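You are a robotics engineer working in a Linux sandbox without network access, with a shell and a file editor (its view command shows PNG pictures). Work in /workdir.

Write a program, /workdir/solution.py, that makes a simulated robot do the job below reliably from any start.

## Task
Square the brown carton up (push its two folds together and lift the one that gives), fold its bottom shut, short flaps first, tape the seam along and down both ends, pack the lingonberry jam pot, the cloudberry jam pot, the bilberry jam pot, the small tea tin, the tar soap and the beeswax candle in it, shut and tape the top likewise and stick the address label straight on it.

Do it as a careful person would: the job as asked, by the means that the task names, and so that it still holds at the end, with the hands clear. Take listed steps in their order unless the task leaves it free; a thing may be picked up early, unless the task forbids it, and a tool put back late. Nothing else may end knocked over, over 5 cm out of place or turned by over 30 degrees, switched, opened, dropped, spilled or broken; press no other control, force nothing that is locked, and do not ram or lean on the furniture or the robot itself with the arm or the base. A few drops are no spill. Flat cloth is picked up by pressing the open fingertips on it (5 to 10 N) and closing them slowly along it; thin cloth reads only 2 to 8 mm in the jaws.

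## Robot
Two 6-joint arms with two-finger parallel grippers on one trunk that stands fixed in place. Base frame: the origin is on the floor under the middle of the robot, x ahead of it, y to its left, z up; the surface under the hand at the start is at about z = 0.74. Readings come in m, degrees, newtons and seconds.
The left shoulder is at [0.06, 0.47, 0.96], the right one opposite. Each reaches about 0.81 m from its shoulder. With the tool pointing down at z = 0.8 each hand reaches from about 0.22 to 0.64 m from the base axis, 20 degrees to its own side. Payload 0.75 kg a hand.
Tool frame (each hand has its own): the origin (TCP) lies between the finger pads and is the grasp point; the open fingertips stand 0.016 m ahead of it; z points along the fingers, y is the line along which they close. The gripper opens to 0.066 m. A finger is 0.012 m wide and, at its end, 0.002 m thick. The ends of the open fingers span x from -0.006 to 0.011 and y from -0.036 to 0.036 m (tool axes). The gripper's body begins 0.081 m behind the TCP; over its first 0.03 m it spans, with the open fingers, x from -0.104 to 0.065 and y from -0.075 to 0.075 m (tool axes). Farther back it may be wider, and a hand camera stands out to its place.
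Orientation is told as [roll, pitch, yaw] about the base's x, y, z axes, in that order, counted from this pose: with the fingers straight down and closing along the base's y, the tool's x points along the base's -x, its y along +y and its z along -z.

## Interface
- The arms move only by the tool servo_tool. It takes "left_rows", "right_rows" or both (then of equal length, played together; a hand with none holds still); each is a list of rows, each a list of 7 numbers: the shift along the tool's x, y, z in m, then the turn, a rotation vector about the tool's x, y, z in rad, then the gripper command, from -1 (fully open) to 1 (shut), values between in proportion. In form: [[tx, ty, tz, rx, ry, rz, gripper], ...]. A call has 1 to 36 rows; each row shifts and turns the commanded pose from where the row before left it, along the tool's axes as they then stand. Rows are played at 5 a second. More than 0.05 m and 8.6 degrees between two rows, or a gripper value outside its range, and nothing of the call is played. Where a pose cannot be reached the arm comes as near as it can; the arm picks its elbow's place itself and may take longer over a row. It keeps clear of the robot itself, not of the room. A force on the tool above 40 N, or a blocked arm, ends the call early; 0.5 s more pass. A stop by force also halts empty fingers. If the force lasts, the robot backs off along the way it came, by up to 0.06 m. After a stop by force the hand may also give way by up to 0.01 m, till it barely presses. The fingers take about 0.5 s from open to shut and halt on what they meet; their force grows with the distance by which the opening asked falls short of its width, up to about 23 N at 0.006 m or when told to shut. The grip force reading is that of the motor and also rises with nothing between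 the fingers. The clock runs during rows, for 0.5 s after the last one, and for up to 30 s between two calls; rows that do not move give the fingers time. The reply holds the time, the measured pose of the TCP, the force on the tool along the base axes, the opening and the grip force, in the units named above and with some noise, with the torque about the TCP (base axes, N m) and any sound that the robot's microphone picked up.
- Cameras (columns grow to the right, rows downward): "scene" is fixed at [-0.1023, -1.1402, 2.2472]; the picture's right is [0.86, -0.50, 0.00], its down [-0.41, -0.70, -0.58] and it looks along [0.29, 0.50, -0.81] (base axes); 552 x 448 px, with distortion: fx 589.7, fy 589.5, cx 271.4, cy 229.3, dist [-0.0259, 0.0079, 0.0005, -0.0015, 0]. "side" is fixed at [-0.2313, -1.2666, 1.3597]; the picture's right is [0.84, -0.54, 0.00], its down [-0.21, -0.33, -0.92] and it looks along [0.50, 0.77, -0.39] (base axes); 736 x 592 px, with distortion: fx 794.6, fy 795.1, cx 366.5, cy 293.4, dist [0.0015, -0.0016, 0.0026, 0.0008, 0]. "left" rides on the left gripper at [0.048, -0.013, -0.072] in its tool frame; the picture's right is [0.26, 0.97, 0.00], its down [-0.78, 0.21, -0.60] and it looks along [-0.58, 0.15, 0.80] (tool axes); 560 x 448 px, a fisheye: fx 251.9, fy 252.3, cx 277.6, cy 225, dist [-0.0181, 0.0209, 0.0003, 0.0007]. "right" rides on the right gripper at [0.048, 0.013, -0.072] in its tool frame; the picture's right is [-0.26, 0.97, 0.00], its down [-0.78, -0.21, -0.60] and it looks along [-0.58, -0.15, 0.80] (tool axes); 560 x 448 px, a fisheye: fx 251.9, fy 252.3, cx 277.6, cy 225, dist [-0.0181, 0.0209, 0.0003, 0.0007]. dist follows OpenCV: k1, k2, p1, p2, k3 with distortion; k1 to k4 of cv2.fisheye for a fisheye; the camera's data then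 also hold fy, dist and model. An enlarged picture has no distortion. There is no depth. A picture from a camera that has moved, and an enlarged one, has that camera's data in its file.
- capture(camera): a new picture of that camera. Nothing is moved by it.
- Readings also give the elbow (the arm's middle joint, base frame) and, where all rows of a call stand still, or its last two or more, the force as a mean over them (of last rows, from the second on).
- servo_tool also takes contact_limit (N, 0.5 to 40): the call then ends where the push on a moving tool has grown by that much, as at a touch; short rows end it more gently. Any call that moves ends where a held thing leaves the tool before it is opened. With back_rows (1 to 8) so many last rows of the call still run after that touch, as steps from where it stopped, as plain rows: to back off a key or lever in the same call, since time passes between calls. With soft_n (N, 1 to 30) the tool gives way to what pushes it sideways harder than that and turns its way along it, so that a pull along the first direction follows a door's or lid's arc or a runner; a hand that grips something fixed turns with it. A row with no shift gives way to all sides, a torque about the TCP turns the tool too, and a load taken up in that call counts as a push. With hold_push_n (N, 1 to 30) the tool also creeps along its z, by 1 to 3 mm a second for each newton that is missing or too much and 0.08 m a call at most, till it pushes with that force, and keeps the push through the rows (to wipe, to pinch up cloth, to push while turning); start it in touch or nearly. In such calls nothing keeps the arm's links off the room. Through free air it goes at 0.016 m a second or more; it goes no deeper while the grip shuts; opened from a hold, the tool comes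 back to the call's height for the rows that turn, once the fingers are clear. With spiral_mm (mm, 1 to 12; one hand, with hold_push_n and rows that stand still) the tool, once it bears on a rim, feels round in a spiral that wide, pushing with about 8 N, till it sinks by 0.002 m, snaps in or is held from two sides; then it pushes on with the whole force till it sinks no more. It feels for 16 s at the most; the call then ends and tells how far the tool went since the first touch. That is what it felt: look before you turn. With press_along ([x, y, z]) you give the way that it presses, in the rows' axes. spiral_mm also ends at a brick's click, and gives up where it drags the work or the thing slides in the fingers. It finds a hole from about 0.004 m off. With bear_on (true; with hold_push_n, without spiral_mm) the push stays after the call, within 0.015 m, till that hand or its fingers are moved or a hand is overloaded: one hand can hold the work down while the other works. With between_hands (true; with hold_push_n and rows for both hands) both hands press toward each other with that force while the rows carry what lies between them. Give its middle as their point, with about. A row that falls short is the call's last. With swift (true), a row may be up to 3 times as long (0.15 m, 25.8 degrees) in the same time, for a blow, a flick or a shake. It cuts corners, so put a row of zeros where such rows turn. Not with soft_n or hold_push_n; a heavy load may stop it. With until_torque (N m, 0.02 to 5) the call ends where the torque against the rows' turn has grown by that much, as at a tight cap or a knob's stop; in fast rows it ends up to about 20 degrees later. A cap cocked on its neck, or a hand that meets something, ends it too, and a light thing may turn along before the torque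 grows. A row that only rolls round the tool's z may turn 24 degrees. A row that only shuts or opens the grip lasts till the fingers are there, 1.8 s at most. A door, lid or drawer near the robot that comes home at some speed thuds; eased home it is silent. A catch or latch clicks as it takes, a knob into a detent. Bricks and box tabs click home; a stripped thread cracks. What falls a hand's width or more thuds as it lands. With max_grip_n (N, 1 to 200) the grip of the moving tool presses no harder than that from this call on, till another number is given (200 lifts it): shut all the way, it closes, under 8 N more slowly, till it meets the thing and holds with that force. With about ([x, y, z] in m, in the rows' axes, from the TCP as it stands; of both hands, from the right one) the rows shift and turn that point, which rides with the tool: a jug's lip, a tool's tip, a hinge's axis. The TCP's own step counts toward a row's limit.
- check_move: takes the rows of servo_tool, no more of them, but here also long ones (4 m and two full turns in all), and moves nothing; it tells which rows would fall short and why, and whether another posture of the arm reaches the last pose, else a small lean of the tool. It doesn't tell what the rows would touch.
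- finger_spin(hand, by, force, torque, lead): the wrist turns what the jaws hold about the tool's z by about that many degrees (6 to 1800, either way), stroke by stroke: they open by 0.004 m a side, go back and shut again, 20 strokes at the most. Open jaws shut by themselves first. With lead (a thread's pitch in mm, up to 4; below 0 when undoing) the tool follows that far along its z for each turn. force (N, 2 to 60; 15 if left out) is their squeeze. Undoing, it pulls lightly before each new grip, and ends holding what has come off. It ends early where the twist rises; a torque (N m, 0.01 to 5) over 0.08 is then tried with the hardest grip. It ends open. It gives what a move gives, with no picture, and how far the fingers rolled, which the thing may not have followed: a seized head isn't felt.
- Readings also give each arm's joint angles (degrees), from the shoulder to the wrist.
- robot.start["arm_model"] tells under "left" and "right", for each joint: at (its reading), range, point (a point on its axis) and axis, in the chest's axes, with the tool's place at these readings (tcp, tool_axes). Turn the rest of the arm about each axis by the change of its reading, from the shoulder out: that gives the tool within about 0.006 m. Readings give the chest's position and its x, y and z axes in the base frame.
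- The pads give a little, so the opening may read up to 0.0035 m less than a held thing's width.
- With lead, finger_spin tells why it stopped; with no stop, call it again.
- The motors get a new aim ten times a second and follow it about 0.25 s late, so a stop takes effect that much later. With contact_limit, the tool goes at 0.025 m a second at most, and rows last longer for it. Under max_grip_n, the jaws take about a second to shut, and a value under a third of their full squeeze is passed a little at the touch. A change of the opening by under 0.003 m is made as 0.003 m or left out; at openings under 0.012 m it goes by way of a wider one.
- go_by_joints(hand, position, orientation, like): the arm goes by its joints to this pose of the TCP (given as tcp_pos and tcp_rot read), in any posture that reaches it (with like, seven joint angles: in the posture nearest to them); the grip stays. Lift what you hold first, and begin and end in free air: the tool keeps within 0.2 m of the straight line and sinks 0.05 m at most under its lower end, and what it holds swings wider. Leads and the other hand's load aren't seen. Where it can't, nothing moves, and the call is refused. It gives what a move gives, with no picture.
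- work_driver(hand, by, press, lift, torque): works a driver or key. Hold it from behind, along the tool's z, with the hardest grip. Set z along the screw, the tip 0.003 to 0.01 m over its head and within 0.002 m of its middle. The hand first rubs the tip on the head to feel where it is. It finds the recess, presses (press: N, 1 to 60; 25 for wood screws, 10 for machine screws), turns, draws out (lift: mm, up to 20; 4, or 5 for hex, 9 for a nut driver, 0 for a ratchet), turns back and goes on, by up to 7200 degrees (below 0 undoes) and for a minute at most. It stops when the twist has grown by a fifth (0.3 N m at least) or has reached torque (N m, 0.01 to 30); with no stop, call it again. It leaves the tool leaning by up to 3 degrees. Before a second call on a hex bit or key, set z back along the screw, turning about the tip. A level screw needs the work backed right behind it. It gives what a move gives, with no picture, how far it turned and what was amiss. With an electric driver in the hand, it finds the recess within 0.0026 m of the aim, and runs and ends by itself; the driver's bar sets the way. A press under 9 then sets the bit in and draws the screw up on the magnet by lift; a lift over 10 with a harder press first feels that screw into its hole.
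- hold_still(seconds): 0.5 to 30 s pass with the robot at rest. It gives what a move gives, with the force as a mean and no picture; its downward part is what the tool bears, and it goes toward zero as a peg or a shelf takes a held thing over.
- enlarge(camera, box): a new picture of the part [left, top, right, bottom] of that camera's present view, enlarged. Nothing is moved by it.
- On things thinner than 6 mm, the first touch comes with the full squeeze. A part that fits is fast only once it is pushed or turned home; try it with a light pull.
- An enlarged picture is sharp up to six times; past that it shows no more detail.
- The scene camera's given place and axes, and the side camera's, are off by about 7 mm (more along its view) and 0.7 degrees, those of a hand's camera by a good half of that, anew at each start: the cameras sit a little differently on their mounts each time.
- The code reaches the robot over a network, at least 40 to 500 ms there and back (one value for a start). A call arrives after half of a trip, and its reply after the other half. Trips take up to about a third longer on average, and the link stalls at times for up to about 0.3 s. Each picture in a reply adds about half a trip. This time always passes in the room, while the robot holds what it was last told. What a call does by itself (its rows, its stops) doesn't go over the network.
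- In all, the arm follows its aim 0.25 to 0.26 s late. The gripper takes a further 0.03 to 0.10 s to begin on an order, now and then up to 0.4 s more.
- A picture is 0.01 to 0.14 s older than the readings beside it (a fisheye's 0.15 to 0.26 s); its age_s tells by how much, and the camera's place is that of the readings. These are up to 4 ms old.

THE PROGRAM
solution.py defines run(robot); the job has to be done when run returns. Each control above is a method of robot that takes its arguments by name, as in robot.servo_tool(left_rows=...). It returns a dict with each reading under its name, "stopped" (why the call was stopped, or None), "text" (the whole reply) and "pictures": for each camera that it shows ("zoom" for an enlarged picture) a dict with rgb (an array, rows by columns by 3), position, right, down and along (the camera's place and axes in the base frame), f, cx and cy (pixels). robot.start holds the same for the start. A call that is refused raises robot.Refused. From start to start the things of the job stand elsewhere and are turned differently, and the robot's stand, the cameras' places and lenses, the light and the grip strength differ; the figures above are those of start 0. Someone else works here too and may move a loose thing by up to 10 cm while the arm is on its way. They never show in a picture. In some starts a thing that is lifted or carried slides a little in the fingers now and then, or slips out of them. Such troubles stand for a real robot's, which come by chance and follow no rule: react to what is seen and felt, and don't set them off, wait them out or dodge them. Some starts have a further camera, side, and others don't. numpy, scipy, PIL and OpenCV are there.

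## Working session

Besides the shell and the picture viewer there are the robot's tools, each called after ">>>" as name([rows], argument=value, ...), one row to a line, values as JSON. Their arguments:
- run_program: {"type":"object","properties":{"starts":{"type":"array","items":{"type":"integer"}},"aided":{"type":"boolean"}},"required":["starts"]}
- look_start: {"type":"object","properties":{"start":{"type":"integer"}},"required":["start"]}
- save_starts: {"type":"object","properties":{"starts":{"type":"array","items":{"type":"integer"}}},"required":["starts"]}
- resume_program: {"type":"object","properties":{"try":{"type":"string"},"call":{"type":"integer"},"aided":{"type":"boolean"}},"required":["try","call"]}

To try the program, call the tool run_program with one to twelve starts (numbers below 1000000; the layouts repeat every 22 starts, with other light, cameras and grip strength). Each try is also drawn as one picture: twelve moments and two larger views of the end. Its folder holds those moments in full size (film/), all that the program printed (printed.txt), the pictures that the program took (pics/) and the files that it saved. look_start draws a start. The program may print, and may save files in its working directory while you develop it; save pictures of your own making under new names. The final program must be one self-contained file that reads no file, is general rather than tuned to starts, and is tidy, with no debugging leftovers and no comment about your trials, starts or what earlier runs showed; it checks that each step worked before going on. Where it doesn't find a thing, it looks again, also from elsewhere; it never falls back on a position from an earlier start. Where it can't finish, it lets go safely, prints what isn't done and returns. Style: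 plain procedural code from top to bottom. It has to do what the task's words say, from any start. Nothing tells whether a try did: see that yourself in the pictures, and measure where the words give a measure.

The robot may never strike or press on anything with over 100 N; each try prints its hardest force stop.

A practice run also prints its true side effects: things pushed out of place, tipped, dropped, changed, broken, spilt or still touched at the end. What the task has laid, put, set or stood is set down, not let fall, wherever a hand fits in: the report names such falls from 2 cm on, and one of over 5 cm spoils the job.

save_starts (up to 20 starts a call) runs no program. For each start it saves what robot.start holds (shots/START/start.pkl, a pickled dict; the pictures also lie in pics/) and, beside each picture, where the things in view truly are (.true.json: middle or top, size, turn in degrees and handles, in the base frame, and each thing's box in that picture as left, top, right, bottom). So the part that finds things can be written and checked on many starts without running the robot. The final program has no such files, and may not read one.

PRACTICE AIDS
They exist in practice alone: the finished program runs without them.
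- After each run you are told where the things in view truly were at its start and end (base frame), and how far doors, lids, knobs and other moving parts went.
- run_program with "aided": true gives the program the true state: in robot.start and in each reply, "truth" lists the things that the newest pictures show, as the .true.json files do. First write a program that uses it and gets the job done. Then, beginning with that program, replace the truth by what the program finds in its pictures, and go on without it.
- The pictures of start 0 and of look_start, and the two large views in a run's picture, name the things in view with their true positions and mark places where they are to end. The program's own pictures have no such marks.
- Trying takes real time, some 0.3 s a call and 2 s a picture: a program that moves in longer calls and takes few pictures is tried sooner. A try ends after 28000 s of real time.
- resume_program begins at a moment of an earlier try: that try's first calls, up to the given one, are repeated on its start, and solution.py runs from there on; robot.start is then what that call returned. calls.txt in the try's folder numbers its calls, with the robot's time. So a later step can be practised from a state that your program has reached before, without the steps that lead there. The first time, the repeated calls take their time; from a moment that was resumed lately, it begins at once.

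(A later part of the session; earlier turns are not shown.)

```bash
cd /workdir && wc -l src/*.py dev/x.py dev/x_truth.py dev/mk.py dev/aid.py dev/dry.py dev/exp.py && cat dev/ALL && cat src/a_motion.py
```

```text
   316 src/a_motion.py
   274 src/b_see.py
   262 src/b_zfind.py
   315 src/c_goods.py
   418 src/d_carton.py
   196 src/e_tape.py
    70 src/f_flip.py
   111 src/g_label.py
    91 dev/x.py
    90 dev/x_truth.py
     9 dev/mk.py
    75 dev/aid.py
    97 dev/dry.py
    21 dev/exp.py
  2345 total
survey;clear_work_area;place_carton;sq;st;shut_flaps(HIGH);tape_seam;flip;rebox('packing place');pack;splay;rebox;shut_flaps(LOW);tape_seam;lab
"""Squares up a flat carton, seals its bottom, packs it, seals its top and labels it."""
import math

import cv2
import numpy as np
from scipy.linalg import block_diag
from scipy.optimize import linear_sum_assignment
from scipy.spatial.transform import Rotation

X, Y, Z = np.eye(3)
HANDS = ('left', 'right')
OPEN, SHUT = -1.0, 1.0
TABLE = 0.74
STRAIGHT_DOWN = np.diag([-1.0, 1.0, -1.0])
SHOULDER = {'left': np.array([0.06, 0.47, 0.96]), 'right': np.array([0.06, -0.47, 0.96])}
UPPER_ARM, FOREARM, WRIST_TO_TCP = 0.3058, 0.3, 0.1997
JOINT_LOW = np.array([-175, -100, -5, -172, -100, -172])
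JOINT_HIGH = np.array([175, 68, 160, 172, 122, 172])
JOINT_SIGN = {'left': np.array([-1, 1, 1, -1, 1, -1]), 'right': np.ones(6)}

S = {}  # the robot, its newest readings, what the hands were told and where things were seen


class GiveUp(Exception):
    """A step could not be done."""


# ---------------------------------------------------------------- geometry

def vec(*values):
    return np.array(values, float)


def unit(v):
    return v / np.linalg.norm(v)


def heading(az):
    return vec(math.cos(math.radians(az)), math.sin(math.radians(az)), 0)


def axes_of(az):
    return heading(az), heading(az + 90)


def sloping(direction, degrees):
    return math.cos(math.radians(degrees)) * direction + math.sin(math.radians(degrees)) * Z


def azimuth(v):
    return float(np.degrees(np.arctan2(v[1], v[0])))


def wrap(angle, period=360):
    return (angle + period / 2) % period - period / 2


def spin(rotvec):
    return cv2.Rodrigues(np.asarray(rotvec, float))[0]


def rotvec_of(R):
    return cv2.Rodrigues(R)[0].ravel()


def turn(axis, degrees):
    return spin(axis * math.radians(degrees))


def pointing(az, pitch=90, roll=0):
    """Tool axes for fingers that point to az, pitch below level. Roll 0 has the hand's camera below them."""
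    return turn(Z, az) @ turn(Y, pitch - 90) @ STRAIGHT_DOWN @ turn(Z, -roll)


def grip_for(gap):
    return float(np.clip(1 - gap / 0.033, OPEN, SHUT))


def raised(pose, by):
    return (pose[0] + by * Z, *pose[1:])


def between(a, b, steps):
    """The poses from a (left out) to b."""
    rv = rotvec_of(a[1].T @ b[1])
    return [(a[0] + (b[0] - a[0]) * k / steps, a[1] @ spin(rv * k / steps)) for k in range(1, steps + 1)]


def steps_for(a, b, length, degrees):
    angle = np.degrees(np.linalg.norm(rotvec_of(a[1].T @ b[1])))
    return max(1, int(np.ceil(max(np.linalg.norm(b[0] - a[0]) / length, angle / degrees) - 1e-6)))


# ---------------------------------------------------------------- the arms

def postures(hand, p, R):
    """The wrist's distance from the shoulder and the two sets of joint angles that reach a pose."""
    x, y, z = (p - WRIST_TO_TCP * R[:, 2] - SHOULDER[hand]).tolist()
    reach = math.sqrt(x * x + y * y + z * z)
    m = min(max(reach, 0.05), UPPER_ARM + FOREARM - 1e-4)
    waist, rise = math.atan2(y, x), math.atan2(z, math.hypot(x, y))
    lift = rise + math.acos((UPPER_ARM ** 2 + m * m - FOREARM ** 2) / (2 * UPPER_ARM * m))
    slope = math.acos((FOREARM ** 2 + m * m - UPPER_ARM ** 2) / (2 * FOREARM * m)) - rise
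    cw, sw, cs, ss = math.cos(waist), math.sin(waist), math.cos(slope), math.sin(slope)
    M = (np.array([[cw * cs, sw * cs, -ss], [-sw, cw, 0], [cw * ss, sw * ss, cs]]) @ R).tolist()
    bend, twist = math.atan2(math.hypot(M[1][2], M[2][2]), M[0][2]), math.atan2(M[1][2], -M[2][2])
    ct, st = math.cos(twist), math.sin(twist)
    roll = math.atan2(math.sin(bend) * M[0][1] + math.cos(bend) * (ct * M[2][1] - st * M[1][1]), ct * M[1][1] + st * M[2][1])
    waist, lift, slope, twist, bend, roll = map(math.degrees, (waist, lift, slope, twist, bend, roll))
    arm = [waist, 78.8 - lift, slope + 11.2 + lift]
    return reach, np.array([arm + [twist, bend, roll], arm + [wrap(twist + 180), -bend, wrap(roll + 180)]])


def pose_of(hand, q):
    """The tool's pose at these joint angles."""
    lift = 78.8 - q[1]
    slope = q[2] - 11.2 - lift
    wrist = SHOULDER[hand] + UPPER_ARM * sloping(heading(q[0]), lift) + FOREARM * sloping(heading(q[0]), -slope)
    R = turn(Z, q[0]) @ turn(Y, slope) @ turn(X, q[3]) @ turn(Y, q[4]) @ turn(X, q[5]) @ np.c_[-Z, Y, X]
    return wrist + WRIST_TO_TCP * R[:, 2], R


def nearest_posture(hand, p, R, like):
    reach, options = postures(hand, p, R)
    changes = wrap(options - like)
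    return reach, like + changes[np.abs(changes).sum(axis=1).argmin()]


def ease(reach, q):
    """How far a posture is from the joints' ends, full stretch and a straight wrist, in about degrees."""
    return min((0.6 - reach) * 500, np.minimum(q - JOINT_LOW, JOINT_HIGH - q).min(), abs(q[4]) - 6)


def ease_along(hand, q, ways):
    """The least ease on the path through ways, for an arm that starts in posture q."""
    least = 90.0
    for a, b in zip([ways[0]] + list(ways), ways):
        for p, R in between(a, b, steps_for(a, b, 0.04, 10)):
            reach, q = nearest_posture(hand, p, R, q)
            least = min(least, ease(reach, q))
    return least


def best_posture(hand, ways):
    """The ease of a path and the posture to begin it in."""
    now = joints(hand)
    rated = [(ease_along(hand, q, ways), q) for q in postures(hand, *ways[0][:2])[1]]
    return max(rated, key=lambda r: min(r[0], 12) - 0.01 * np.abs(r[1] - now).max())


def call(name, **args):
    reply = getattr(S['robot'], name)(**args)
    if 'left_tcp_pos' in reply:
        S['now'] = reply
    S['heard'] += ' '.join(line for line in reply['text'].split('\n') if line.startswith('heard'))
    return reply


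def joints(hand):
    return np.delete(np.array(S['now'][hand + '_joint angles'], float), 2) * JOINT_SIGN[hand]


def read_tool(hand):
    R = Rotation.from_euler('xyz', S['now'][hand + '_tcp_rot'], degrees=True).as_matrix()
    return np.array(S['now'][hand + '_tcp_pos'], float), R @ STRAIGHT_DOWN


def offset_pose(hand, pose, q, offsets):
    """Where a pose that rides on the hand gets to when the arm's joints and its foot are off by offsets."""
    (p0, R0), (p1, R1) = pose_of(hand, q), pose_of(hand, q + offsets[:6])
    return p1 + R1 @ R0.T @ (pose[0] - p0) + offsets[6:9], R1 @ R0.T @ pose[1]


def tool(hand):
    """The tool's true pose, as far as the pictures have shown how the readings err."""
    return offset_pose(hand, read_tool(hand), joints(hand), S['offsets'][hand])


def as_read(hand, pose, q):
    """What the readings say when the tool truly is at a pose, in posture q."""
    return offset_pose(hand, pose, q, -S['offsets'][hand])


def gap(hand):
    return S['now'][hand + '_finger_gap']


def reset_aim(hand, aim, told):
    S['aim'][hand], S['told'][hand], S['bias'][hand] = aim, told, np.zeros(6)


def move(left=None, right=None, speed=0.15, rate=38, rest=1, **options):
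    """Lead the hands through lists of (position, axes[, grip]). Tells whether they were not stopped."""
    ways = {h: w for h, w in zip(HANDS, (left, right)) if w}
    rows, q = {h: [] for h in ways}, {h: joints(h) for h in ways}
    for i in range(max(map(len, ways.values()))):
        goals = {}
        for h, w in ways.items():
            p, R, *grip = w[min(i, len(w) - 1)]
            for pose in between(S['aim'][h], (p, R), steps_for(S['aim'][h], (p, R), 0.04, 10)):
                q[h] = nearest_posture(h, *pose, q[h])[1]
            S['aim'][h] = (p, R)
            S['grip'][h] = grip[0] if grip else S['grip'][h]
            p, R = as_read(h, (p, R), q[h])
            goals[h] = (p + S['bias'][h][:3], spin(S['bias'][h][3:]) @ R)
        steps = max(steps_for(S['told'][h], goals[h], speed / 5, rate / 5) for h in ways)
        for h in ways:
            for p, R in between(S['told'][h], goals[h], steps):
                p0, R0 = S['told'][h]
                rows[h].append([*map(float, R0.T @ (p - p0)), *map(float, rotvec_of(R0.T @ R)), S['grip'][h]])
                S['told'][h] = (p, R)
    for h in ways:
        rows[h] += [[0.0] * 6 + [S['grip'][h]]] * rest
    for i in range(0, max(map(len, rows.values())), 36):
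        reply = call('servo_tool', **{h + '_rows': r[i:i + 36] for h, r in rows.items()}, **options)
        if reply['stopped'] or 'out of reach' in reply['text']:
            for h in ways:
                reset_aim(h, tool(h), read_tool(h))
            return False
    return True


def go(hand, *ways, **options):
    return move(**{hand: list(ways)}, **options)


def shift(hand, *offsets, **options):
    """Move the aim by offsets, each counted from where it is now."""
    p, R = S['aim'][hand]
    return go(hand, *[(p + d, R) for d in offsets], **options)


def set_grip(hand, grip, rest=4):
    return go(hand, (*S['aim'][hand], grip), rest=rest)


def press_down(hand, push, offset, **options):
    """Move by an offset while the robot keeps a downward push. The aim follows as the tool creeps down."""
    p, R = S['aim'][hand]
    done = go(hand, (p + offset, R), hold_push_n=push, press_along=(R.T @ -Z).tolist(), **options)
    crept = tool(hand)[0][2] - S['aim'][hand][0][2]
    S['aim'][hand], S['told'][hand] = raised(S['aim'][hand], crept), raised(S['told'][hand], crept)
    return done


def let_up(hand, by=0.06):
    """Lift a hand that has pressed down. The robot aimed deeper than it was told, so the lag is taken anew."""
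    if shift(hand, by * Z, speed=0.1):
        trim(hand, gain=1)


def trim(hand, free=None, gain=0.85):
    """The joints are soft: from now on, ask for as much more as the tool fell short, except along free."""
    (p, R), (q, Q) = S['aim'][hand], tool(hand)
    short = p - q
    if free is not None:
        short -= free * (short @ free)
    S['bias'][hand] = S['bias'][hand] + gain * np.r_[short, rotvec_of(R @ Q.T)]


def detour(hand, goal, q):
    """By how much to rise first and to come down last, so that a move by the joints clears what stands on the table."""
    blocks, now, rated = obstacles(), S['aim'][hand], []
    wanted = min(0.05, room_for(now, blocks) - 0.008, room_for(goal, blocks) - 0.008)
    for up, down in ((0, 0), (0.06, 0), (0, 0.06), (0.06, 0.06), (0.12, 0), (0, 0.12), (0.12, 0.06), (0.06, 0.12), (0.12, 0.12), (0.2, 0.12), (0.12, 0.2)):
        ends = []
        for pose, like, by in ((now, joints(hand), up), (goal, q, down)):
            reach, options = postures(hand, *raised(pose, by)[:2])
            nearest = options[np.abs(options - like).sum(axis=1).argmin()]
            ends += [nearest] if by == 0 or ease(reach, nearest) > 0 else []
        if len(ends) == 2:
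            room = min(room_for(pose_of(hand, ends[0] + s * (ends[1] - ends[0])), blocks) for s in np.linspace(0.05, 0.95, 15))
            rated.append((room, up, down))
            if room > wanted:
                break
    return max(rated)[1:]


def swing_to(hand, pose, q):
    """Go by the joints to a pose, in the posture nearest to q. Tells whether there was a way."""
    told = as_read(hand, pose, nearest_posture(hand, *pose, q)[1])
    rpy = Rotation.from_matrix(told[1] @ STRAIGHT_DOWN).as_euler('xyz', degrees=True)
    try:
        call('go_by_joints', hand=hand, position=told[0].tolist(), orientation=rpy.tolist(),
             like=np.insert(q * JOINT_SIGN[hand], 2, 0).tolist())
    except S['robot'].Refused:
        return False
    reset_aim(hand, pose, told)
    return True


def travel(hand, *ways):
    """Go through free air to the first of ways, in the posture that suits all of them."""
    q = best_posture(hand, ways)[1]
    up, down = detour(hand, ways[0][:2], q) if 'goods' in S else (0, 0)
    if up:
        shift(hand, up * Z, rest=0)
    if len(ways[0]) > 2 and ways[0][2] != S['grip'][hand]:
        set_grip(hand, ways[0][2], rest=0)
    goal = raised(ways[0], down)[:2]
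    if not swing_to(hand, goal, q):
        start, options = joints(hand), postures(hand, *goal)[1]
        end = options[np.abs(options - q).sum(axis=1).argmin()]
        for part in (start + s * (end - start) for s in (1 / 3, 2 / 3, 1)):
            part[4] = math.copysign(max(abs(part[4]), 8), part[4])
            if not swing_to(hand, pose_of(hand, part), part):
                raise GiveUp(f'the {hand} arm finds no way')
    if down:
        go(hand, ways[0])


def begin(robot):
    S.update(robot=robot, now=robot.start, heard='', aim={}, told={}, bias={}, grip={h: OPEN for h in HANDS},
             offsets={h: np.zeros(15) for h in HANDS}, doubt=first_doubt(), flaps=dict(ALL_OPEN))
    for hand in HANDS:
        reset_aim(hand, tool(hand), read_tool(hand))
```

```bash
cd /workdir && cat src/b_see.py
```

```text
# ---------------------------------------------------------------- pictures

COLOURS = {  # ranges of log(red / green), log(green / blue) and log brightness
    'table': ((0.38, 0.8), (-0.08, 0.23), (2.9, 5.2)), 'card': ((0.08, 0.4), (0.17, 0.47), (3.6, 5.6)),
    'brown': ((0.3, 0.8), (0.3, 1.2), (2.9, 5.2)), 'gold': ((0.2, 1.0), (0.7, 2), (2.9, 4.75)),
    'yellow': ((0, 0.4), (0.55, 1.3), (4.45, 5.6)), 'orange': ((0.33, 0.7), (0.55, 2), (4.1, 5.4)),
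    'red': ((0.85, 2), (-0.5, 0.35), (3.2, 5.2)), 'purple': ((0.25, 0.9), (-1, -0.15), (2.9, 5)),
    'green': ((-1, 0), (0.17, 0.7), (2.9, 5.2)), 'white': ((-0.12, 0.12), (-0.12, 0.12), (4.9, 6)),
    'grey': ((-0.25, 0.15), (-0.3, 0.15), (2.9, 4.8))}
ARM_SPREAD = np.r_[0.9, 0.6, 0.6, 2.6, 2.2, 2.1, [0.015] * 3, [0.0035] * 3, [0.006] * 3]  # joints, foot, camera mount
PICTURE_SPREAD = np.r_[[0.0015] * 3, [0.005] * 3]
FINGER = np.array([(0.01, 0, 0.016), (-0.005, 0, 0.016), (-0.026, 0, -0.066), (0.017, 0.048, -0.04), (0.01, 0.05, -0.066)])


def offset_effects(hand, q, point):
    """How a point of the hand's camera shifts and turns with each of the arm's offsets."""
    moved = [offset_pose(hand, (point, np.eye(3)), q, change) for change in 0.01 * np.eye(9)]
    return np.c_[np.array([np.r_[p - point, rotvec_of(R)] for p, R in moved]).T * 100, np.kron(np.eye(2), pose_of(hand, q)[1])]


def first_doubt():
    """The covariance of both arms' offsets before any picture: they cancel for a lowered tool ahead of its shoulder."""
    sureness = []
    for hand in HANDS:
        point = SHOULDER[hand] + vec(0.34, 0, -0.11)
        effects = offset_effects(hand, postures(hand, point, STRAIGHT_DOWN)[1][0], point)[:3] * (np.arange(15) < 9) / 0.002
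        sureness.append(np.diag(ARM_SPREAD ** -2) + effects.T @ effects)
    return np.linalg.inv(block_diag(*sureness))


def place_camera(view, offsets, own=np.zeros(6)):
    eye, axes = offset_pose(view['hand'], view['read'], view['q'], offsets)
    error = view['effects'][:, 9:] @ offsets[9:] + own
    view['eye'], view['axes'] = eye + error[:3], spin(error[3:]) @ axes


def project(view, points):
    d = (points - view['eye']) @ view['axes']
    r = np.hypot(d[..., 0], d[..., 1]) + 1e-9
    angle = np.arctan2(r, d[..., 2])
    radius = angle * np.polyval([*view['dist'][::-1], 1], np.minimum(angle ** 2, 2))
    return d[..., :2] * (radius / r)[..., None] * (view['f'], view['fy']) + (view['cx'], view['cy'])


def pixels(image, uv):
    """An image's values at an array of places."""
    places = uv.reshape(-1, 2).astype(np.float32)
    rows = np.resize(places, (len(places) // 512 + 1, 512, 2))
    values = cv2.remap(image, rows, None, cv2.INTER_LINEAR).reshape(-1, *image.shape[2:])
    return values[:len(places)].reshape(uv.shape[:-1] + image.shape[2:])


def look(hand):
    """A picture from a hand's camera, with its colours sorted and the fingers masked."""
    picture = call('capture', camera=hand)['pictures'][hand]
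    r, g, b = np.log(cv2.GaussianBlur(picture['rgb'].astype(np.float32), (0, 0), 0.9) + 10).transpose(2, 0, 1)
    eye, axes = np.array(picture['position'], float), np.array([picture[k] for k in ('right', 'down', 'along')], float).T
    view = dict(picture, hand=hand, q=joints(hand), read=(eye, axes), eye=eye, axes=axes,
                effects=offset_effects(hand, joints(hand), eye), tint=np.dstack([r - g, g - b, (r + g + b) / 3]))
    rows, columns = np.indices(r.shape)
    free = ((np.hypot(columns - view['cx'], rows - view['cy']) < 1.1 * view['f']) & (rows < 405)).astype(np.uint8)
    p, R = read_tool(hand)
    for side in (-1, 1):
        corners = project(view, p + ((FINGER + gap(hand) / 2 * Y) * (1, side, 1)) @ R.T)
        cv2.fillConvexPoly(free, cv2.convexHull(corners.astype(np.int32)), 0)
    view['free'] = cv2.erode(free, np.ones((13, 13)), borderValue=0).astype(np.float32)
    for name, ranges in COLOURS.items():
        low, high = np.float32(ranges).T
        view[name] = np.clip(np.minimum(view['tint'] - low, high - view['tint']).min(axis=2) / 0.08 + 0.5, 0, 1)
    view['thing'], view['carton'] = 1 - view['table'], np.maximum(view['card'], 0.6 * view['brown'])
    place_camera(view, S['offsets'][hand])
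    return view


# ---------------------------------------------------------------- shapes
# A thing's state is its x, y and azimuth, and for the carton also the angles of its walls and flaps.

def arc(centre, radius, first, last, count):
    angles = np.radians(np.linspace(first, last, count))
    return centre + radius * np.c_[np.cos(angles), np.sin(angles), 0 * angles]


def cuboid_faces(centre, az, length, width, height):
    e, f = axes_of(az)
    foot = centre + np.outer((1, -1, -1, 1), length * e) + np.outer((1, 1, -1, -1), width * f)
    return [foot + height * Z] + [np.array([foot[k], foot[k - 1], foot[k - 1] + height * Z, foot[k] + height * Z]) for k in range(4)]


def can_faces(centre, radius, height, eye):
    """An upright cylinder's top and the part of its side that faces the eye."""
    way = (eye - centre)[:2]
    half = math.degrees(math.acos(min(0.98, radius / np.linalg.norm(way))))
    front = arc(centre, radius, azimuth(way) - half, azimuth(way) + half, 9)
    return [arc(centre + height * Z, radius, 0, 342, 20), np.r_[front, front[::-1] + height * Z]]


def carton_faces(middle, e, f, wall_angle, flaps):
    """The walls and flaps of a tube along e x f. Flaps are counted round from the long wall at -f, upper end first."""
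    w, long = np.cross(e, f), (LONG + 0.0015) * e
    short = (SHORT + 0.0015) * (math.cos(math.radians(wall_angle)) * e + math.sin(math.radians(wall_angle)) * f)
    corners, faces = [middle - short - long, middle - short + long, middle + short + long, middle + short - long], []
    for k in range(4):
        a, b, hinge = corners[k], corners[(k + 1) % 4], (0.048, 0.044)[k % 2] * w
        along = unit(b - a)
        faces.append(np.array([a - hinge, b - hinge, b + hinge, a + hinge]))
        for end, angle in ((1, math.radians(flaps[k])), (-1, math.radians(flaps[k + 4]))):
            out = FLAP * (math.cos(angle) * end * w + math.sin(angle) * np.cross(w, along))
            p, q = a + 0.004 * along + end * hinge, b - 0.004 * along + end * hinge
            faces.append(np.array([p, q, q + out, p + out]))
    return faces


def shape(name, state, eye):
    """A thing's faces, each with its colour."""
    c, az = vec(state[0], state[1], TABLE), state[2]
    e, f = axes_of(az)
    if name == 'flat':
        return [('carton', cuboid_faces(c + along * e, az, length, width, height)[0])
                for along, length, width, height in ((-0.03, 0.075, 0.1235, 0.0075), (0.1506, 0.105, 0.1258, 0.0113))]
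    if name == 'carton':
        return [('carton', face) for face in carton_faces(c + 0.003 * Z + SHORT * sloping(e, state[3]), e, Z, state[3], [0] * 8)]
    if name == 'box':
        flaps = [*state[4:8]] + [0 if S['crease'] == HIGH else 90] * 4
        return [('carton', face) for face in carton_faces(c + (S['crease'] - 0.048) * Z, e, f, state[3], flaps)]
    if name == 'gun':
        roll = c + 0.036 * e + 0.008 * f + 0.005 * Z
        reds = [arc(roll + 0.047 * Z, 0.036, 0, 342, 20), *cuboid_faces(c - 0.088 * e - 0.018 * f + 0.013 * Z, az, 0.063, 0.01, 0.027)]
        return [('orange', face) for face in can_faces(roll, 0.0555, 0.047, eye)] + [('red', face) for face in reds]
    if name == 'label':
        return [('white', cuboid_faces(c, az, LABEL_END + 0.0018, 0.0395, LABEL_HEIGHT)[0])]
    if name == 'sheet':
        return [('white', c + 0.003 * Z + np.outer((1, -1, -1, 1), 0.21 * f) + np.outer((0, 0, 1, 1), 0.297 * sloping(e, 60)))]
    if name == 'toppled':
        T = np.c_[Z, f, e * np.sign((eye - c) @ e)]
        return [('thing', c + 0.024 * Z + face @ T.T) for face in can_faces(-0.032 * Z, 0.024, 0.064, (eye - c - 0.024 * Z) @ T)]
    if name == SOAP:
        return [('card', face) for face in cuboid_faces(c, az, 0.033, 0.022, 0.026)]
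    height, width, colour = GOODS[name]
    return [('yellow' if colour == 'yellow' else 'thing', face) for face in can_faces(c + 0.002 * Z, width / 2, height - 0.0035, eye)]


def hidden(points, faces, eye):
    """Which points lie behind one of the four-cornered faces."""
    rays, behind = points - eye, np.zeros(len(points), bool)
    for corner, second, _, last in (face for face in faces if len(face) == 4):
        sides = np.array([second - corner, last - corner])
        normal, lengths = np.cross(*sides), np.linalg.norm(sides, axis=1)
        share = (corner - eye) @ normal / (rays @ normal + 1e-12)
        within = np.abs((eye + share[:, None] * rays - corner) @ sides.T / lengths - lengths / 2) < lengths / 2 + 0.002
        behind |= within.all(axis=1) & (share > 0) & ((1 - share) * np.linalg.norm(rays, axis=1) > 0.006)
    return behind


def edge_points(view, name, state):
    """Points on a thing's edges that no face of its own hides, each with the way out of its face in the picture."""
    colours, faces = zip(*shape(name, state, view['eye']))
    corners, sizes = np.concatenate(faces), [len(face) for face in faces]
    following = np.concatenate([start + np.roll(np.arange(n), -1) for start, n in zip(np.cumsum([0] + sizes), sizes)])
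    counts = np.ceil(np.linalg.norm(corners[following] - corners, axis=1) / 0.009 + 1e-6).astype(int)
    first = np.repeat(np.arange(len(corners)), counts)
    share = ((np.concatenate([np.arange(n) for n in counts]) + 0.5) / counts[first])[:, None]
    way, face = corners[following[first]] - corners[first], np.repeat(np.arange(len(faces)), sizes)[first]
    points = corners[first] + share * way
    uv = project(view, points)
    normal = (project(view, points + 0.01 * way) - uv)[:, ::-1] * (1, -1)
    covered = np.zeros(view['free'].shape, np.float32)
    for k in range(len(faces)):
        normal[face == k] *= np.sign(cv2.contourArea(uv[face == k].astype(np.float32), oriented=True))
        cv2.fillPoly(covered, [uv[face == k].round().astype(np.int32)], 1)
    normal /= np.linalg.norm(normal, axis=1)[:, None] + 1e-12
    edges = dict(first=first, second=following[first], share=share, point=points, uv=uv, normal=normal,
                 colour=np.array(colours)[face], rim=pixels(covered, uv + 3 * normal) < 0.5)
    seen = ~hidden(points, faces, view['eye'])
    return {key: values[seen] for key, values in edges.items()}


def colour_at(view, colours, uv):
    values = np.zeros(uv.shape[:-1])
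    for colour in set(colours):
        values[colours == colour] = pixels(view[colour], uv[colours == colour])
    return values


def pixel_gradient(view, points, normal):
    """How far points move along their normals in the picture as they are shifted along x, y and z."""
    return ((project(view, points + 1e-4 * np.eye(3)[:, None]) - project(view, points)) * normal).sum(axis=2).T * 1e4


def search(views, name, state, spots):
    """Rate spots for a thing that is turned as in state, from 0 to 1, by the colours' contrast across its outline."""
    total, count = np.zeros(len(spots)), np.zeros(len(spots))
    for view in views:
        place_camera(view, S['offsets'][view['hand']])
        edges = edge_points(view, name, state)
        rim = np.flatnonzero(edges['rim'])
        rim = rim[::len(rim) // 40 + 1]
        out = pixel_gradient(view, edges['point'][rim], edges['normal'][rim])
        out *= (0.011 if name in ('flat', 'carton', 'box', 'sheet') else 0.005) / np.linalg.norm(out, axis=1)[:, None]
        eye, centre, places = (p[..., 0] + 1j * p[..., 1] for p in (view['eye'], state, spots))
        swing = np.exp(1j * np.angle((eye - places) / (eye - centre)) * (name in CANS))
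        probes = (edges['point'][rim] + np.array([-out, 1.4 * out]))[..., None, :]
        flat = (probes[..., 0] + 1j * probes[..., 1] - centre) * swing + places
        inside, outside = project(view, np.stack([flat.real, flat.imag, probes[..., 2] + 0 * flat.real], axis=-1))
        seen = pixels(view['free'], inside) * pixels(view['free'], outside) / max(len(rim), 1)
        total += (seen * (colour_at(view, edges['colour'][rim], inside) - colour_at(view, edges['colour'][rim], outside))).sum(axis=0)
        count += seen.sum(axis=0)
    return total / np.maximum(count, 0.8 + 0.1 * count)


def best_state(views, name, spots, azimuths, rest=()):
    """The best rating among spots and azimuths, and its state. A second round takes the outline as it looks there."""
    for _ in range(2):
        ratings = np.array([search(views, name, vec(*np.median(spots, axis=0)[:2], az, *rest), spots) for az in azimuths])
        row, column = np.unravel_index(ratings.argmax(), ratings.shape)
        state, spots = vec(*spots[column, :2], azimuths[row], *rest), spots[column] + grid(*2 * [np.arange(-0.015, 0.016, 0.005)], [0])
    return ratings.max(), state


def match(view, name, state, width):
    """Pair a thing's edge points with the picture's edges within about width pixels."""
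    edges = edge_points(view, name, state)
    seen = pixels(view['free'], edges['uv']) > 0.9
    edges = {key: values[seen] for key, values in edges.items()}
    steps = np.arange(-2.5 * width - 2.5, 2.5 * width + 2.6, 0.5)
    line = edges['uv'][:, None] + steps[:, None] * edges['normal'][:, None]
    tint, colour = pixels(view['tint'], line), colour_at(view, edges['colour'], line)
    change = np.linalg.norm((tint[:, 5:-3] - tint[:, 3:-5]) * (1.5, 1.5, 0.7), axis=2)
    peak = change[:, 1:-1] * (change[:, 1:-1] >= change[:, 2:]) * (change[:, 1:-1] > change[:, :-2])
    pull = peak ** 2 / (peak ** 2 + 0.1 ** 2) * (0.25 + 0.75 * colour[:, :-10]) * (1 - 0.55 * edges['rim'][:, None] * colour[:, 10:])
    pull *= np.exp(-0.5 * (steps[5:-5] / width) ** 2) * pixels(view['free'], line[:, 5:-5])
    offset = pull @ steps[5:-5] / (pull.sum(axis=1) + 1e-9)
    return dict(edges, view=view, name=name, target=edges['uv'] + offset[:, None] * edges['normal'],
                weight=pull.sum(axis=1) / (pull.sum(axis=1) + 0.25))


def linearise(m, state):
    """How far a match's points miss their targets, and how that changes with the state and with the camera's pose."""
    view, points = m['view'], []
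    for change in np.r_[np.zeros((1, len(state))), 1e-5 * np.eye(len(state))]:
        corners = np.concatenate([face for _, face in shape(m['name'], state + change, view['eye'])])
        points.append(corners[m['first']] * (1 - m['share']) + corners[m['second']] * m['share'])
    g = pixel_gradient(view, points[0], m['normal'])
    miss = ((m['target'] - project(view, points[0])) * m['normal']).sum(axis=1)
    return miss, ((np.array(points[1:]) - points[0]) * g).sum(axis=2).T * 1e5, -np.c_[g, np.cross(points[0] - view['eye'], g)]


def fit(views, guesses, widths=(7, 5, 3.5, 2.5, 2, 1.5), paired=None, learn=False):
    """Fit things to pictures together with the errors of the cameras' poses; with learn, keep what that tells about the arms.

    Gives each thing's state and the share of its outline that the pictures bear out."""
    spreads = [vec(0.03, 0.03, 15, 5, 12, 12, 12, 12)[:len(state)] for state in guesses.values()]
    start = np.concatenate([*S['offsets'].values(), np.zeros(6 * len(views)), *guesses.values()])
    sureness = block_diag(np.linalg.inv(S['doubt']), np.diag(np.concatenate([PICTURE_SPREAD] * len(views) + spreads) ** -2))
    ends = np.cumsum([15, 15] + [6] * len(views) + [len(state) for state in guesses.values()])
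    slots = dict(zip([*HANDS, *map(id, views), *guesses], np.split(np.arange(len(start)), ends)))
    x = start.copy()
    for width in [*([None] * 4 if paired else []), *widths]:
        for view in views:
            place_camera(view, x[slots[view['hand']]], x[slots[id(view)]])
        matches = [match(view, name, x[slots[name]], width) for view in views for name in guesses] if width else paired
        H, b = sureness.copy(), sureness @ (start - x)
        for m in matches:
            miss, by_state, by_camera = linearise(m, x[slots[m['name']]])
            J = np.c_[by_state, by_camera, by_camera @ m['view']['effects']]
            used = np.r_[slots[m['name']], slots[id(m['view'])], slots[m['view']['hand']]]
            weight = m['weight'] / (9 + 0.2 * np.mean(miss ** 2) if len(miss) and not width else 9)
            H[np.ix_(used, used)] += J.T @ (J * weight[:, None])
            b[used] += J.T @ (weight * miss)
        x = x + np.linalg.solve(H, b)
    if learn:
        S['offsets'] = {hand: x[slots[hand]] for hand in HANDS}
        S['doubt'] = np.linalg.inv(H)[:30, :30] + 0.005 * first_doubt()
    rims = {name: np.concatenate([m['weight'][m['rim']] for m in matches if m['name'] == name]) for name in guesses}
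    return {name: (x[slots[name]], rims[name].sum() / (0.75 * len(rims[name]) + 3)) for name in guesses}
```

```bash
cd /workdir && cat src/b_zfind.py
```

```text
# ---------------------------------------------------------------- finding things

SURVEY = {  # x, y, azimuth and pitch of the hands for a first look round
    'left': ((0.34, 0.28, 0, 90), (0.42, 0.18, 0, 72), (0.33, 0.04, 0, 90), (0.44, 0.2, -90, 55), (0.4, 0.0, -70, 60)),
    'right': ((0.34, -0.8, 0, 90), (0.42, -0.62, 0, 72), (0.34, -0.5, 0, 90), (0.42, -0.45, -90, 65), (0.45, -0.38, 0, 55),
              (0.42, -0.27, 0, 72), (0.34, -0.17, 0, 90), (0.42, -0.25, 80, 55))}
LANDMARKS = {  # a height on the thing, its colour there and the azimuths to try
    'flat': (0.005, 'card', range(-150, 30, 5)), 'gun': (0.05, 'orange', range(-180, 180, 6)),
    'label': (0.075, 'white', range(-90, 90, 6)), 'sheet': (0.005, 'white', range(-20, 21, 4)),
    'tar soap': (0.026, 'card', range(-90, 90, 12)), 'beeswax candle': (0.05, 'yellow', [0])}
FLAPS = ('right', 'far', 'left', 'near')
ALL_OPEN, ALL_SHUT = dict.fromkeys(FLAPS, 0), dict.fromkeys(FLAPS, 90)


def grid(*axes):
    return np.stack(np.meshgrid(*axes, indexing='ij'), axis=-1).reshape(-1, len(axes)).astype(float)


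def around(centre, radius, step):
    return vec(centre[0], centre[1], TABLE) + grid(*2 * [np.arange(-radius, radius + 1e-6, step)], [0])


def place_of(state):
    return vec(state[0], state[1], TABLE), float(state[2])


def spot(views, name, spots):
    """The best rating for a landmark among spots on the table, and its state."""
    height, colour, azimuths = LANDMARKS[name]
    near = sum(pixels(cv2.dilate(view[colour] * view['free'], np.ones((13, 13))), project(view, spots + height * Z)) for view in views)
    if near.max() < 0.8:
        return 0, None
    return best_state(views, name, spots[near >= 0.8], azimuths)


def take_bearings(views):
    """Find the landmarks picture by picture, then let those seen more than once tell the arms' offsets."""
    spots, guesses, paired = grid(np.arange(0.22, 0.86, 0.008), np.arange(-1, 0.5, 0.008), [TABLE]), {}, []
    for name in ('flat', 'gun', 'label', 'beeswax candle'):
        sightings = []
        for view in views:
            rating, state = spot([view], name, spots)
            if rating > 0.45:
                state, support = fit([view], {name: state})[name]
                sightings += [(rating * support, state, match(view, name, state, 1.5))] if support > 0.6 else []
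        if sightings:
            guesses[name] = best = max(sightings, key=lambda s: s[0])[1]
            paired += [m for _, state, m in sightings if np.linalg.norm(state[:2] - best[:2]) < 0.07 and abs(state[2] - best[2]) < 20]
    found = fit(views, guesses, paired=paired, learn=True) if guesses else {}
    return {name: state for name, (state, support) in found.items() if support > 0.5}


def map_table(views):
    """Spots on the table, with a margin to its edges."""
    xs, ys = np.arange(0.15, 1, 0.005), np.arange(-1.15, 0.6, 0.005)
    spots = grid(xs, ys, [TABLE])
    seen, red = (sum(pixels(view[k] * view['free'], project(view, spots)) for view in views) for k in ('free', 'table'))
    mask = cv2.morphologyEx((red > 0.45 * seen + 0.1).astype(np.uint8).reshape(len(xs), -1), cv2.MORPH_OPEN, np.ones((7, 7)))
    parts = cv2.findContours(mask, cv2.RETR_EXTERNAL, cv2.CHAIN_APPROX_SIMPLE)[0]
    if not parts:
        raise GiveUp('the table is not to be seen')
    top = cv2.fillConvexPoly(0 * mask, cv2.convexHull(max(parts, key=cv2.contourArea)), 1)
    return spots[cv2.erode(top, np.ones((13, 13)), borderValue=0).ravel() > 0]


def side_colours(views, place):
    """How much of a can's side is seen in each good's colour."""
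    shares, seen = np.zeros(len(GOODS)), 1
    for view in views:
        way = view['eye'] - vec(place[0], place[1], TABLE)
        heights = [h for h in np.arange(0.006, 0.05, 0.004) if (0.065 - h) * np.linalg.norm(way[:2]) > 0.006 * way[2]]
        if heights:
            side = np.concatenate([arc(vec(place[0], place[1], TABLE + h), 0.021, azimuth(way) - 60, azimuth(way) + 60, 7) for h in heights])
            uv = project(view, side)
            shares += [pixels(view[colour] * view['free'], uv).sum() for _, _, colour in GOODS.values()]
            seen += (pixels(view['free'], uv) * (1 - pixels(view['white'], uv))).sum()
    return dict(zip(GOODS, shares / seen))


def spot_cans(views, names, spots):
    """Where the round goods of these names stand among spots, as far as they are seen."""
    places, peaks = spots * (1, 1, 0), []
    rating = search(views, 'cloudberry jam pot', np.median(places, axis=0), places)
    while rating.max() > 0.3 and len(peaks) < 8:
        peaks.append((places[rating.argmax()], rating.max()))
        rating[np.linalg.norm(places - peaks[-1][0], axis=1) < 0.045] = 0
    scores = np.array([[good * (0.25 + side_colours(views, place)[name]) for place, good in peaks] for name in names]).reshape(len(names), -1)
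    return {names[i]: peaks[j][0] for i, j in zip(*linear_sum_assignment(-scores)) if scores[i, j] > 0.15}


def right_way_round(views, state):
    """The flat carton's state, or its half turn: the slits between the flaps lie 0.15 m from the first fold."""
    def brightness(s):
        (c, az), lows = place_of(s), []
        points = c + 0.009 * Z + grid(np.arange(0.037, 0.056, 0.002), [-0.1, -0.085, -0.07, 0.07, 0.085, 0.1]) @ axes_of(az)
        for view in views:
            uv = project(view, points).reshape(-1, 6, 2)
            lows += list(pixels(view['tint'], uv)[..., 2].min(axis=0)[pixels(view['free'], uv).min(axis=0) > 0.9])
        return np.mean(lows) if lows else 4.4

    return min(state, state + vec(*0.15 * heading(state[2])[:2], 180), key=brightness)


def locate(views, name, place, radius, swing, rest=()):
    """Search for a thing round a place and fit it. Gives its state and how well the pictures bear that out."""
    step = min(0.01, radius / 6)
    rating, state = best_state(views, name, around(place[0], radius, step), place[1] + np.arange(-swing, swing + 1, 5), rest)
    state, support = fit(views, {name: state})[name]
    return state, min(support, 2 * rating)


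def read_goods(views, names):
    """Note where these goods are. Tells which are not seen."""
    S['goods'], S['toppled'], states = {}, set(), {}
    spots = S['table'][clearance(S['table'], obstacles()) > 0.012]
    rating, state = spot(views, SOAP, spots) if SOAP in names else (0, None)
    if rating > 0.3:
        states[SOAP], spots = state, spots[np.linalg.norm(spots[:, :2] - state[:2], axis=1) > 0.04]
    states.update(spot_cans(views, [name for name in names if name != SOAP], spots))
    found = fit(views, states) if states else {}
    log('   supports', {name[:6]: round(float(v[1]), 2) for name, v in found.items()})
    S['goods'] = {name: place_of(state) for name, (state, support) in found.items() if support > 0.35}
    doubtful = min(names, key=lambda name: found[name][1] if name in found else 0)
    upright = found[doubtful][1] if doubtful in found else 0
    if doubtful != SOAP and upright < 0.72:
        spots = spots[clearance(spots, obstacles(but=doubtful)) > 0.015]
        rating, state = best_state(views, 'toppled', spots[::3], range(0, 180, 15))
        state, support = fit(views, {'toppled': state})['toppled']
        log('   toppled?', doubtful, rating, state, support)
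        if rating > 0.35 and support > max(upright, 0.5):
            S['goods'][doubtful], S['toppled'] = place_of(state), {doubtful}
    return [name for name in names if name not in S['goods']]


def read_survey(views):
    """Note what the pictures show of all things. Tells which are missing."""
    states = take_bearings(views)
    rating, sheet = spot(views, 'sheet', grid(np.arange(0.5, 0.9, 0.008), np.arange(-0.8, 0.1, 0.008), [TABLE]))
    states.update({'sheet': sheet} if rating > 0.3 else {})
    missing = [name for name in ('flat', 'gun', 'label', 'sheet') if name not in states]
    if missing:
        return missing
    S.update({name: place_of(states[name]) for name in ('gun', 'label', 'sheet')})
    S['carton'], S['wall angle'], S['table'] = place_of(right_way_round(views, states['flat'])), 2, map_table(views)
    missing = read_goods(views, list(GOODS))
    states.update({name: vec(*centre[:2], az) for name, (centre, az) in S['goods'].items()}, flat=vec(*S['carton'][0][:2], S['carton'][1]))
    found = {name: place_of(state) for name, (state, _) in fit(views, states, learn=True).items()}
    S.update({name: found[name] for name in ('gun', 'label', 'sheet')}, carton=found['flat'], goods={name: found[name] for name in S['goods']})
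    return missing


def look_round(read):
    """Take pictures all over the table, and more from elsewhere as long as read finds something missing in them."""
    views = []
    for aside in (0 * Z, vec(0.03, 0.07, 0), vec(-0.03, -0.07, 0.02)):
        for hand in HANDS:
            for x, y, az, pitch in SURVEY[hand]:
                travel(hand, (vec(x, y, 1.05) + aside, pointing(az, pitch), OPEN))
                views.append(look(hand))
            park(hand)
        missing = read(views)
        if not missing:
            return
    raise GiveUp('not found: ' + ', '.join(missing))


def survey():
    look_round(read_survey)
    choose_places()


def find_goods():
    names = list(S['goods'])
    look_round(lambda views: read_goods(views, names))


def find_good(hand, name):
    """Look at a good from where the hand is. Tells whether it is about where it was."""
    kind = 'toppled' if name in S['toppled'] else name
    state, support = locate([look(hand)], kind, S['goods'][name], 0.02, 15 * (kind not in CANS))
    seen = support > 0.5 and np.linalg.norm(state[:2] - S['goods'][name][0][:2]) < 0.025
    log('   good', name, state, round(support, 2))
    S['goods'][name] = place_of(state) if seen else S['goods'][name]
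    return seen


def look_at(hand, target, az, pitch, distance):
    """A picture from about that way: from the nearest one that the arm takes with ease."""
    turns = [pointing(az + aside, pitch + steeper) for aside in (0, -15, 15, -30, 30) for steeper in (0, 10, -8)]
    travel(hand, max(((target - distance * R[:, 2], R, OPEN) for R in turns), key=lambda pose: min(best_posture(hand, [pose])[0], 3)))
    return look(hand)


def find_near(hand, name, place, middle, views):
    """Make a thing out round its last place in these views, else with more of them from above."""
    for az, pitch in ((0, 90), (60, 65), (-60, 65), (None, None)):
        state, support = locate(views, name, place, 0.13, 35) if views else (None, 0)
        log('  ', name, state, round(support, 2))
        if support > 0.6:
            return place_of(state)
        if az is not None:
            views.append(look_at(hand, middle - 0.02 * X, az, pitch, 0.29))
    raise GiveUp(f'lost sight of the {name}')


def find_carton():
    O, az = S['carton']
    S['carton'] = find_near('right', 'flat', (O, az), O + 0.075 * heading(az), [])


def still_there(hand, name):
    """Look for the gun or the label, first from where the hand is. Tells whether it can go on from there."""
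    before, start = S[name], S['aim'][hand]
    S[name] = find_near(hand, name, before, before[0] + 0.03 * Z, [look(hand)])
    return S['aim'][hand] is start and np.linalg.norm(S[name][0] - before[0]) < 0.02 and abs(S[name][1] - before[1]) < 6


def scan_angle(views, name, state, index, angles):
    """The state with that angle at index whose edges the pictures bear out best."""
    states = (np.r_[state[:index], angle, state[index + 1:]] for angle in angles)
    return max(states, key=lambda s: sum((match(view, name, s, 2)['weight'] - 0.42).sum() for view in views))


def find_tube():
    """Look into the lying carton's end, for its place and the angle of its side walls."""
    (O, az), views = S['carton'], []
    for aside in (125, 70):
        views.append(look_at('right', O + 0.05 * heading(az) + 0.04 * Z, az + aside, 45, 0.28))
        found = [locate(views, 'carton', (O, az), 0.08, 15, [angle]) for angle in (4, 13, 30, 50, 70, 90, 110)]
        state = max(found, key=lambda f: f[1])[0]
        state = scan_angle(views, 'carton', state, 3, np.arange(max(3, state[3] - 20), state[3] + 20, 2))
        state, support = fit(views, {'carton': state}, (3, 2, 1.5))['carton']
        log('   tube', state, round(support, 2))
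        if support > 0.55:
            S['carton'], S['wall angle'] = place_of(state), state[3]
            return
    raise GiveUp('lost sight of the carton')


def read_box(views, radius):
    shut = min(S['flaps'].values()) >= 90
    state = locate(views, 'box', S['box'], radius, 15, [90, *(S['flaps'][k] for k in FLAPS)])[0]
    for _ in range(2):
        for k in (0, 2) if shut else (0, 2, 1, 3):
            state = scan_angle(views, 'box', state, 4 + k, [*range(0, 61, 6), 90] if shut else range(-18, 103, 6))
        state, support = fit(views, {'box': state}, (3, 2, 1.5))['box']
    return state, support


def find_box(hands=HANDS, radius=0.12, **flaps):
    """Look at the box and its upper flaps, which should now have these angles. A busy hand looks from where it is."""
    S['flaps'].update(flaps)
    (c, az), views = S['box'], []
    middle = c + (S['crease'] + FLAP * (S['flaps']['right'] < 45)) / 2 * Z
    for aside in (72, 100):
        views += [look_at(hand, middle, az + (aside if hand == 'right' else -aside), 56, 0.28) if hand in hands else look(hand) for hand in HANDS]
        state, support = read_box(views, radius)
        log('   box', state, round(support, 2))
        if support > 0.55:
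            S['box'], S['flaps'] = place_of(state), dict(zip(FLAPS, state[4:]))
            return
    raise GiveUp('the box is not seen to stand')
```

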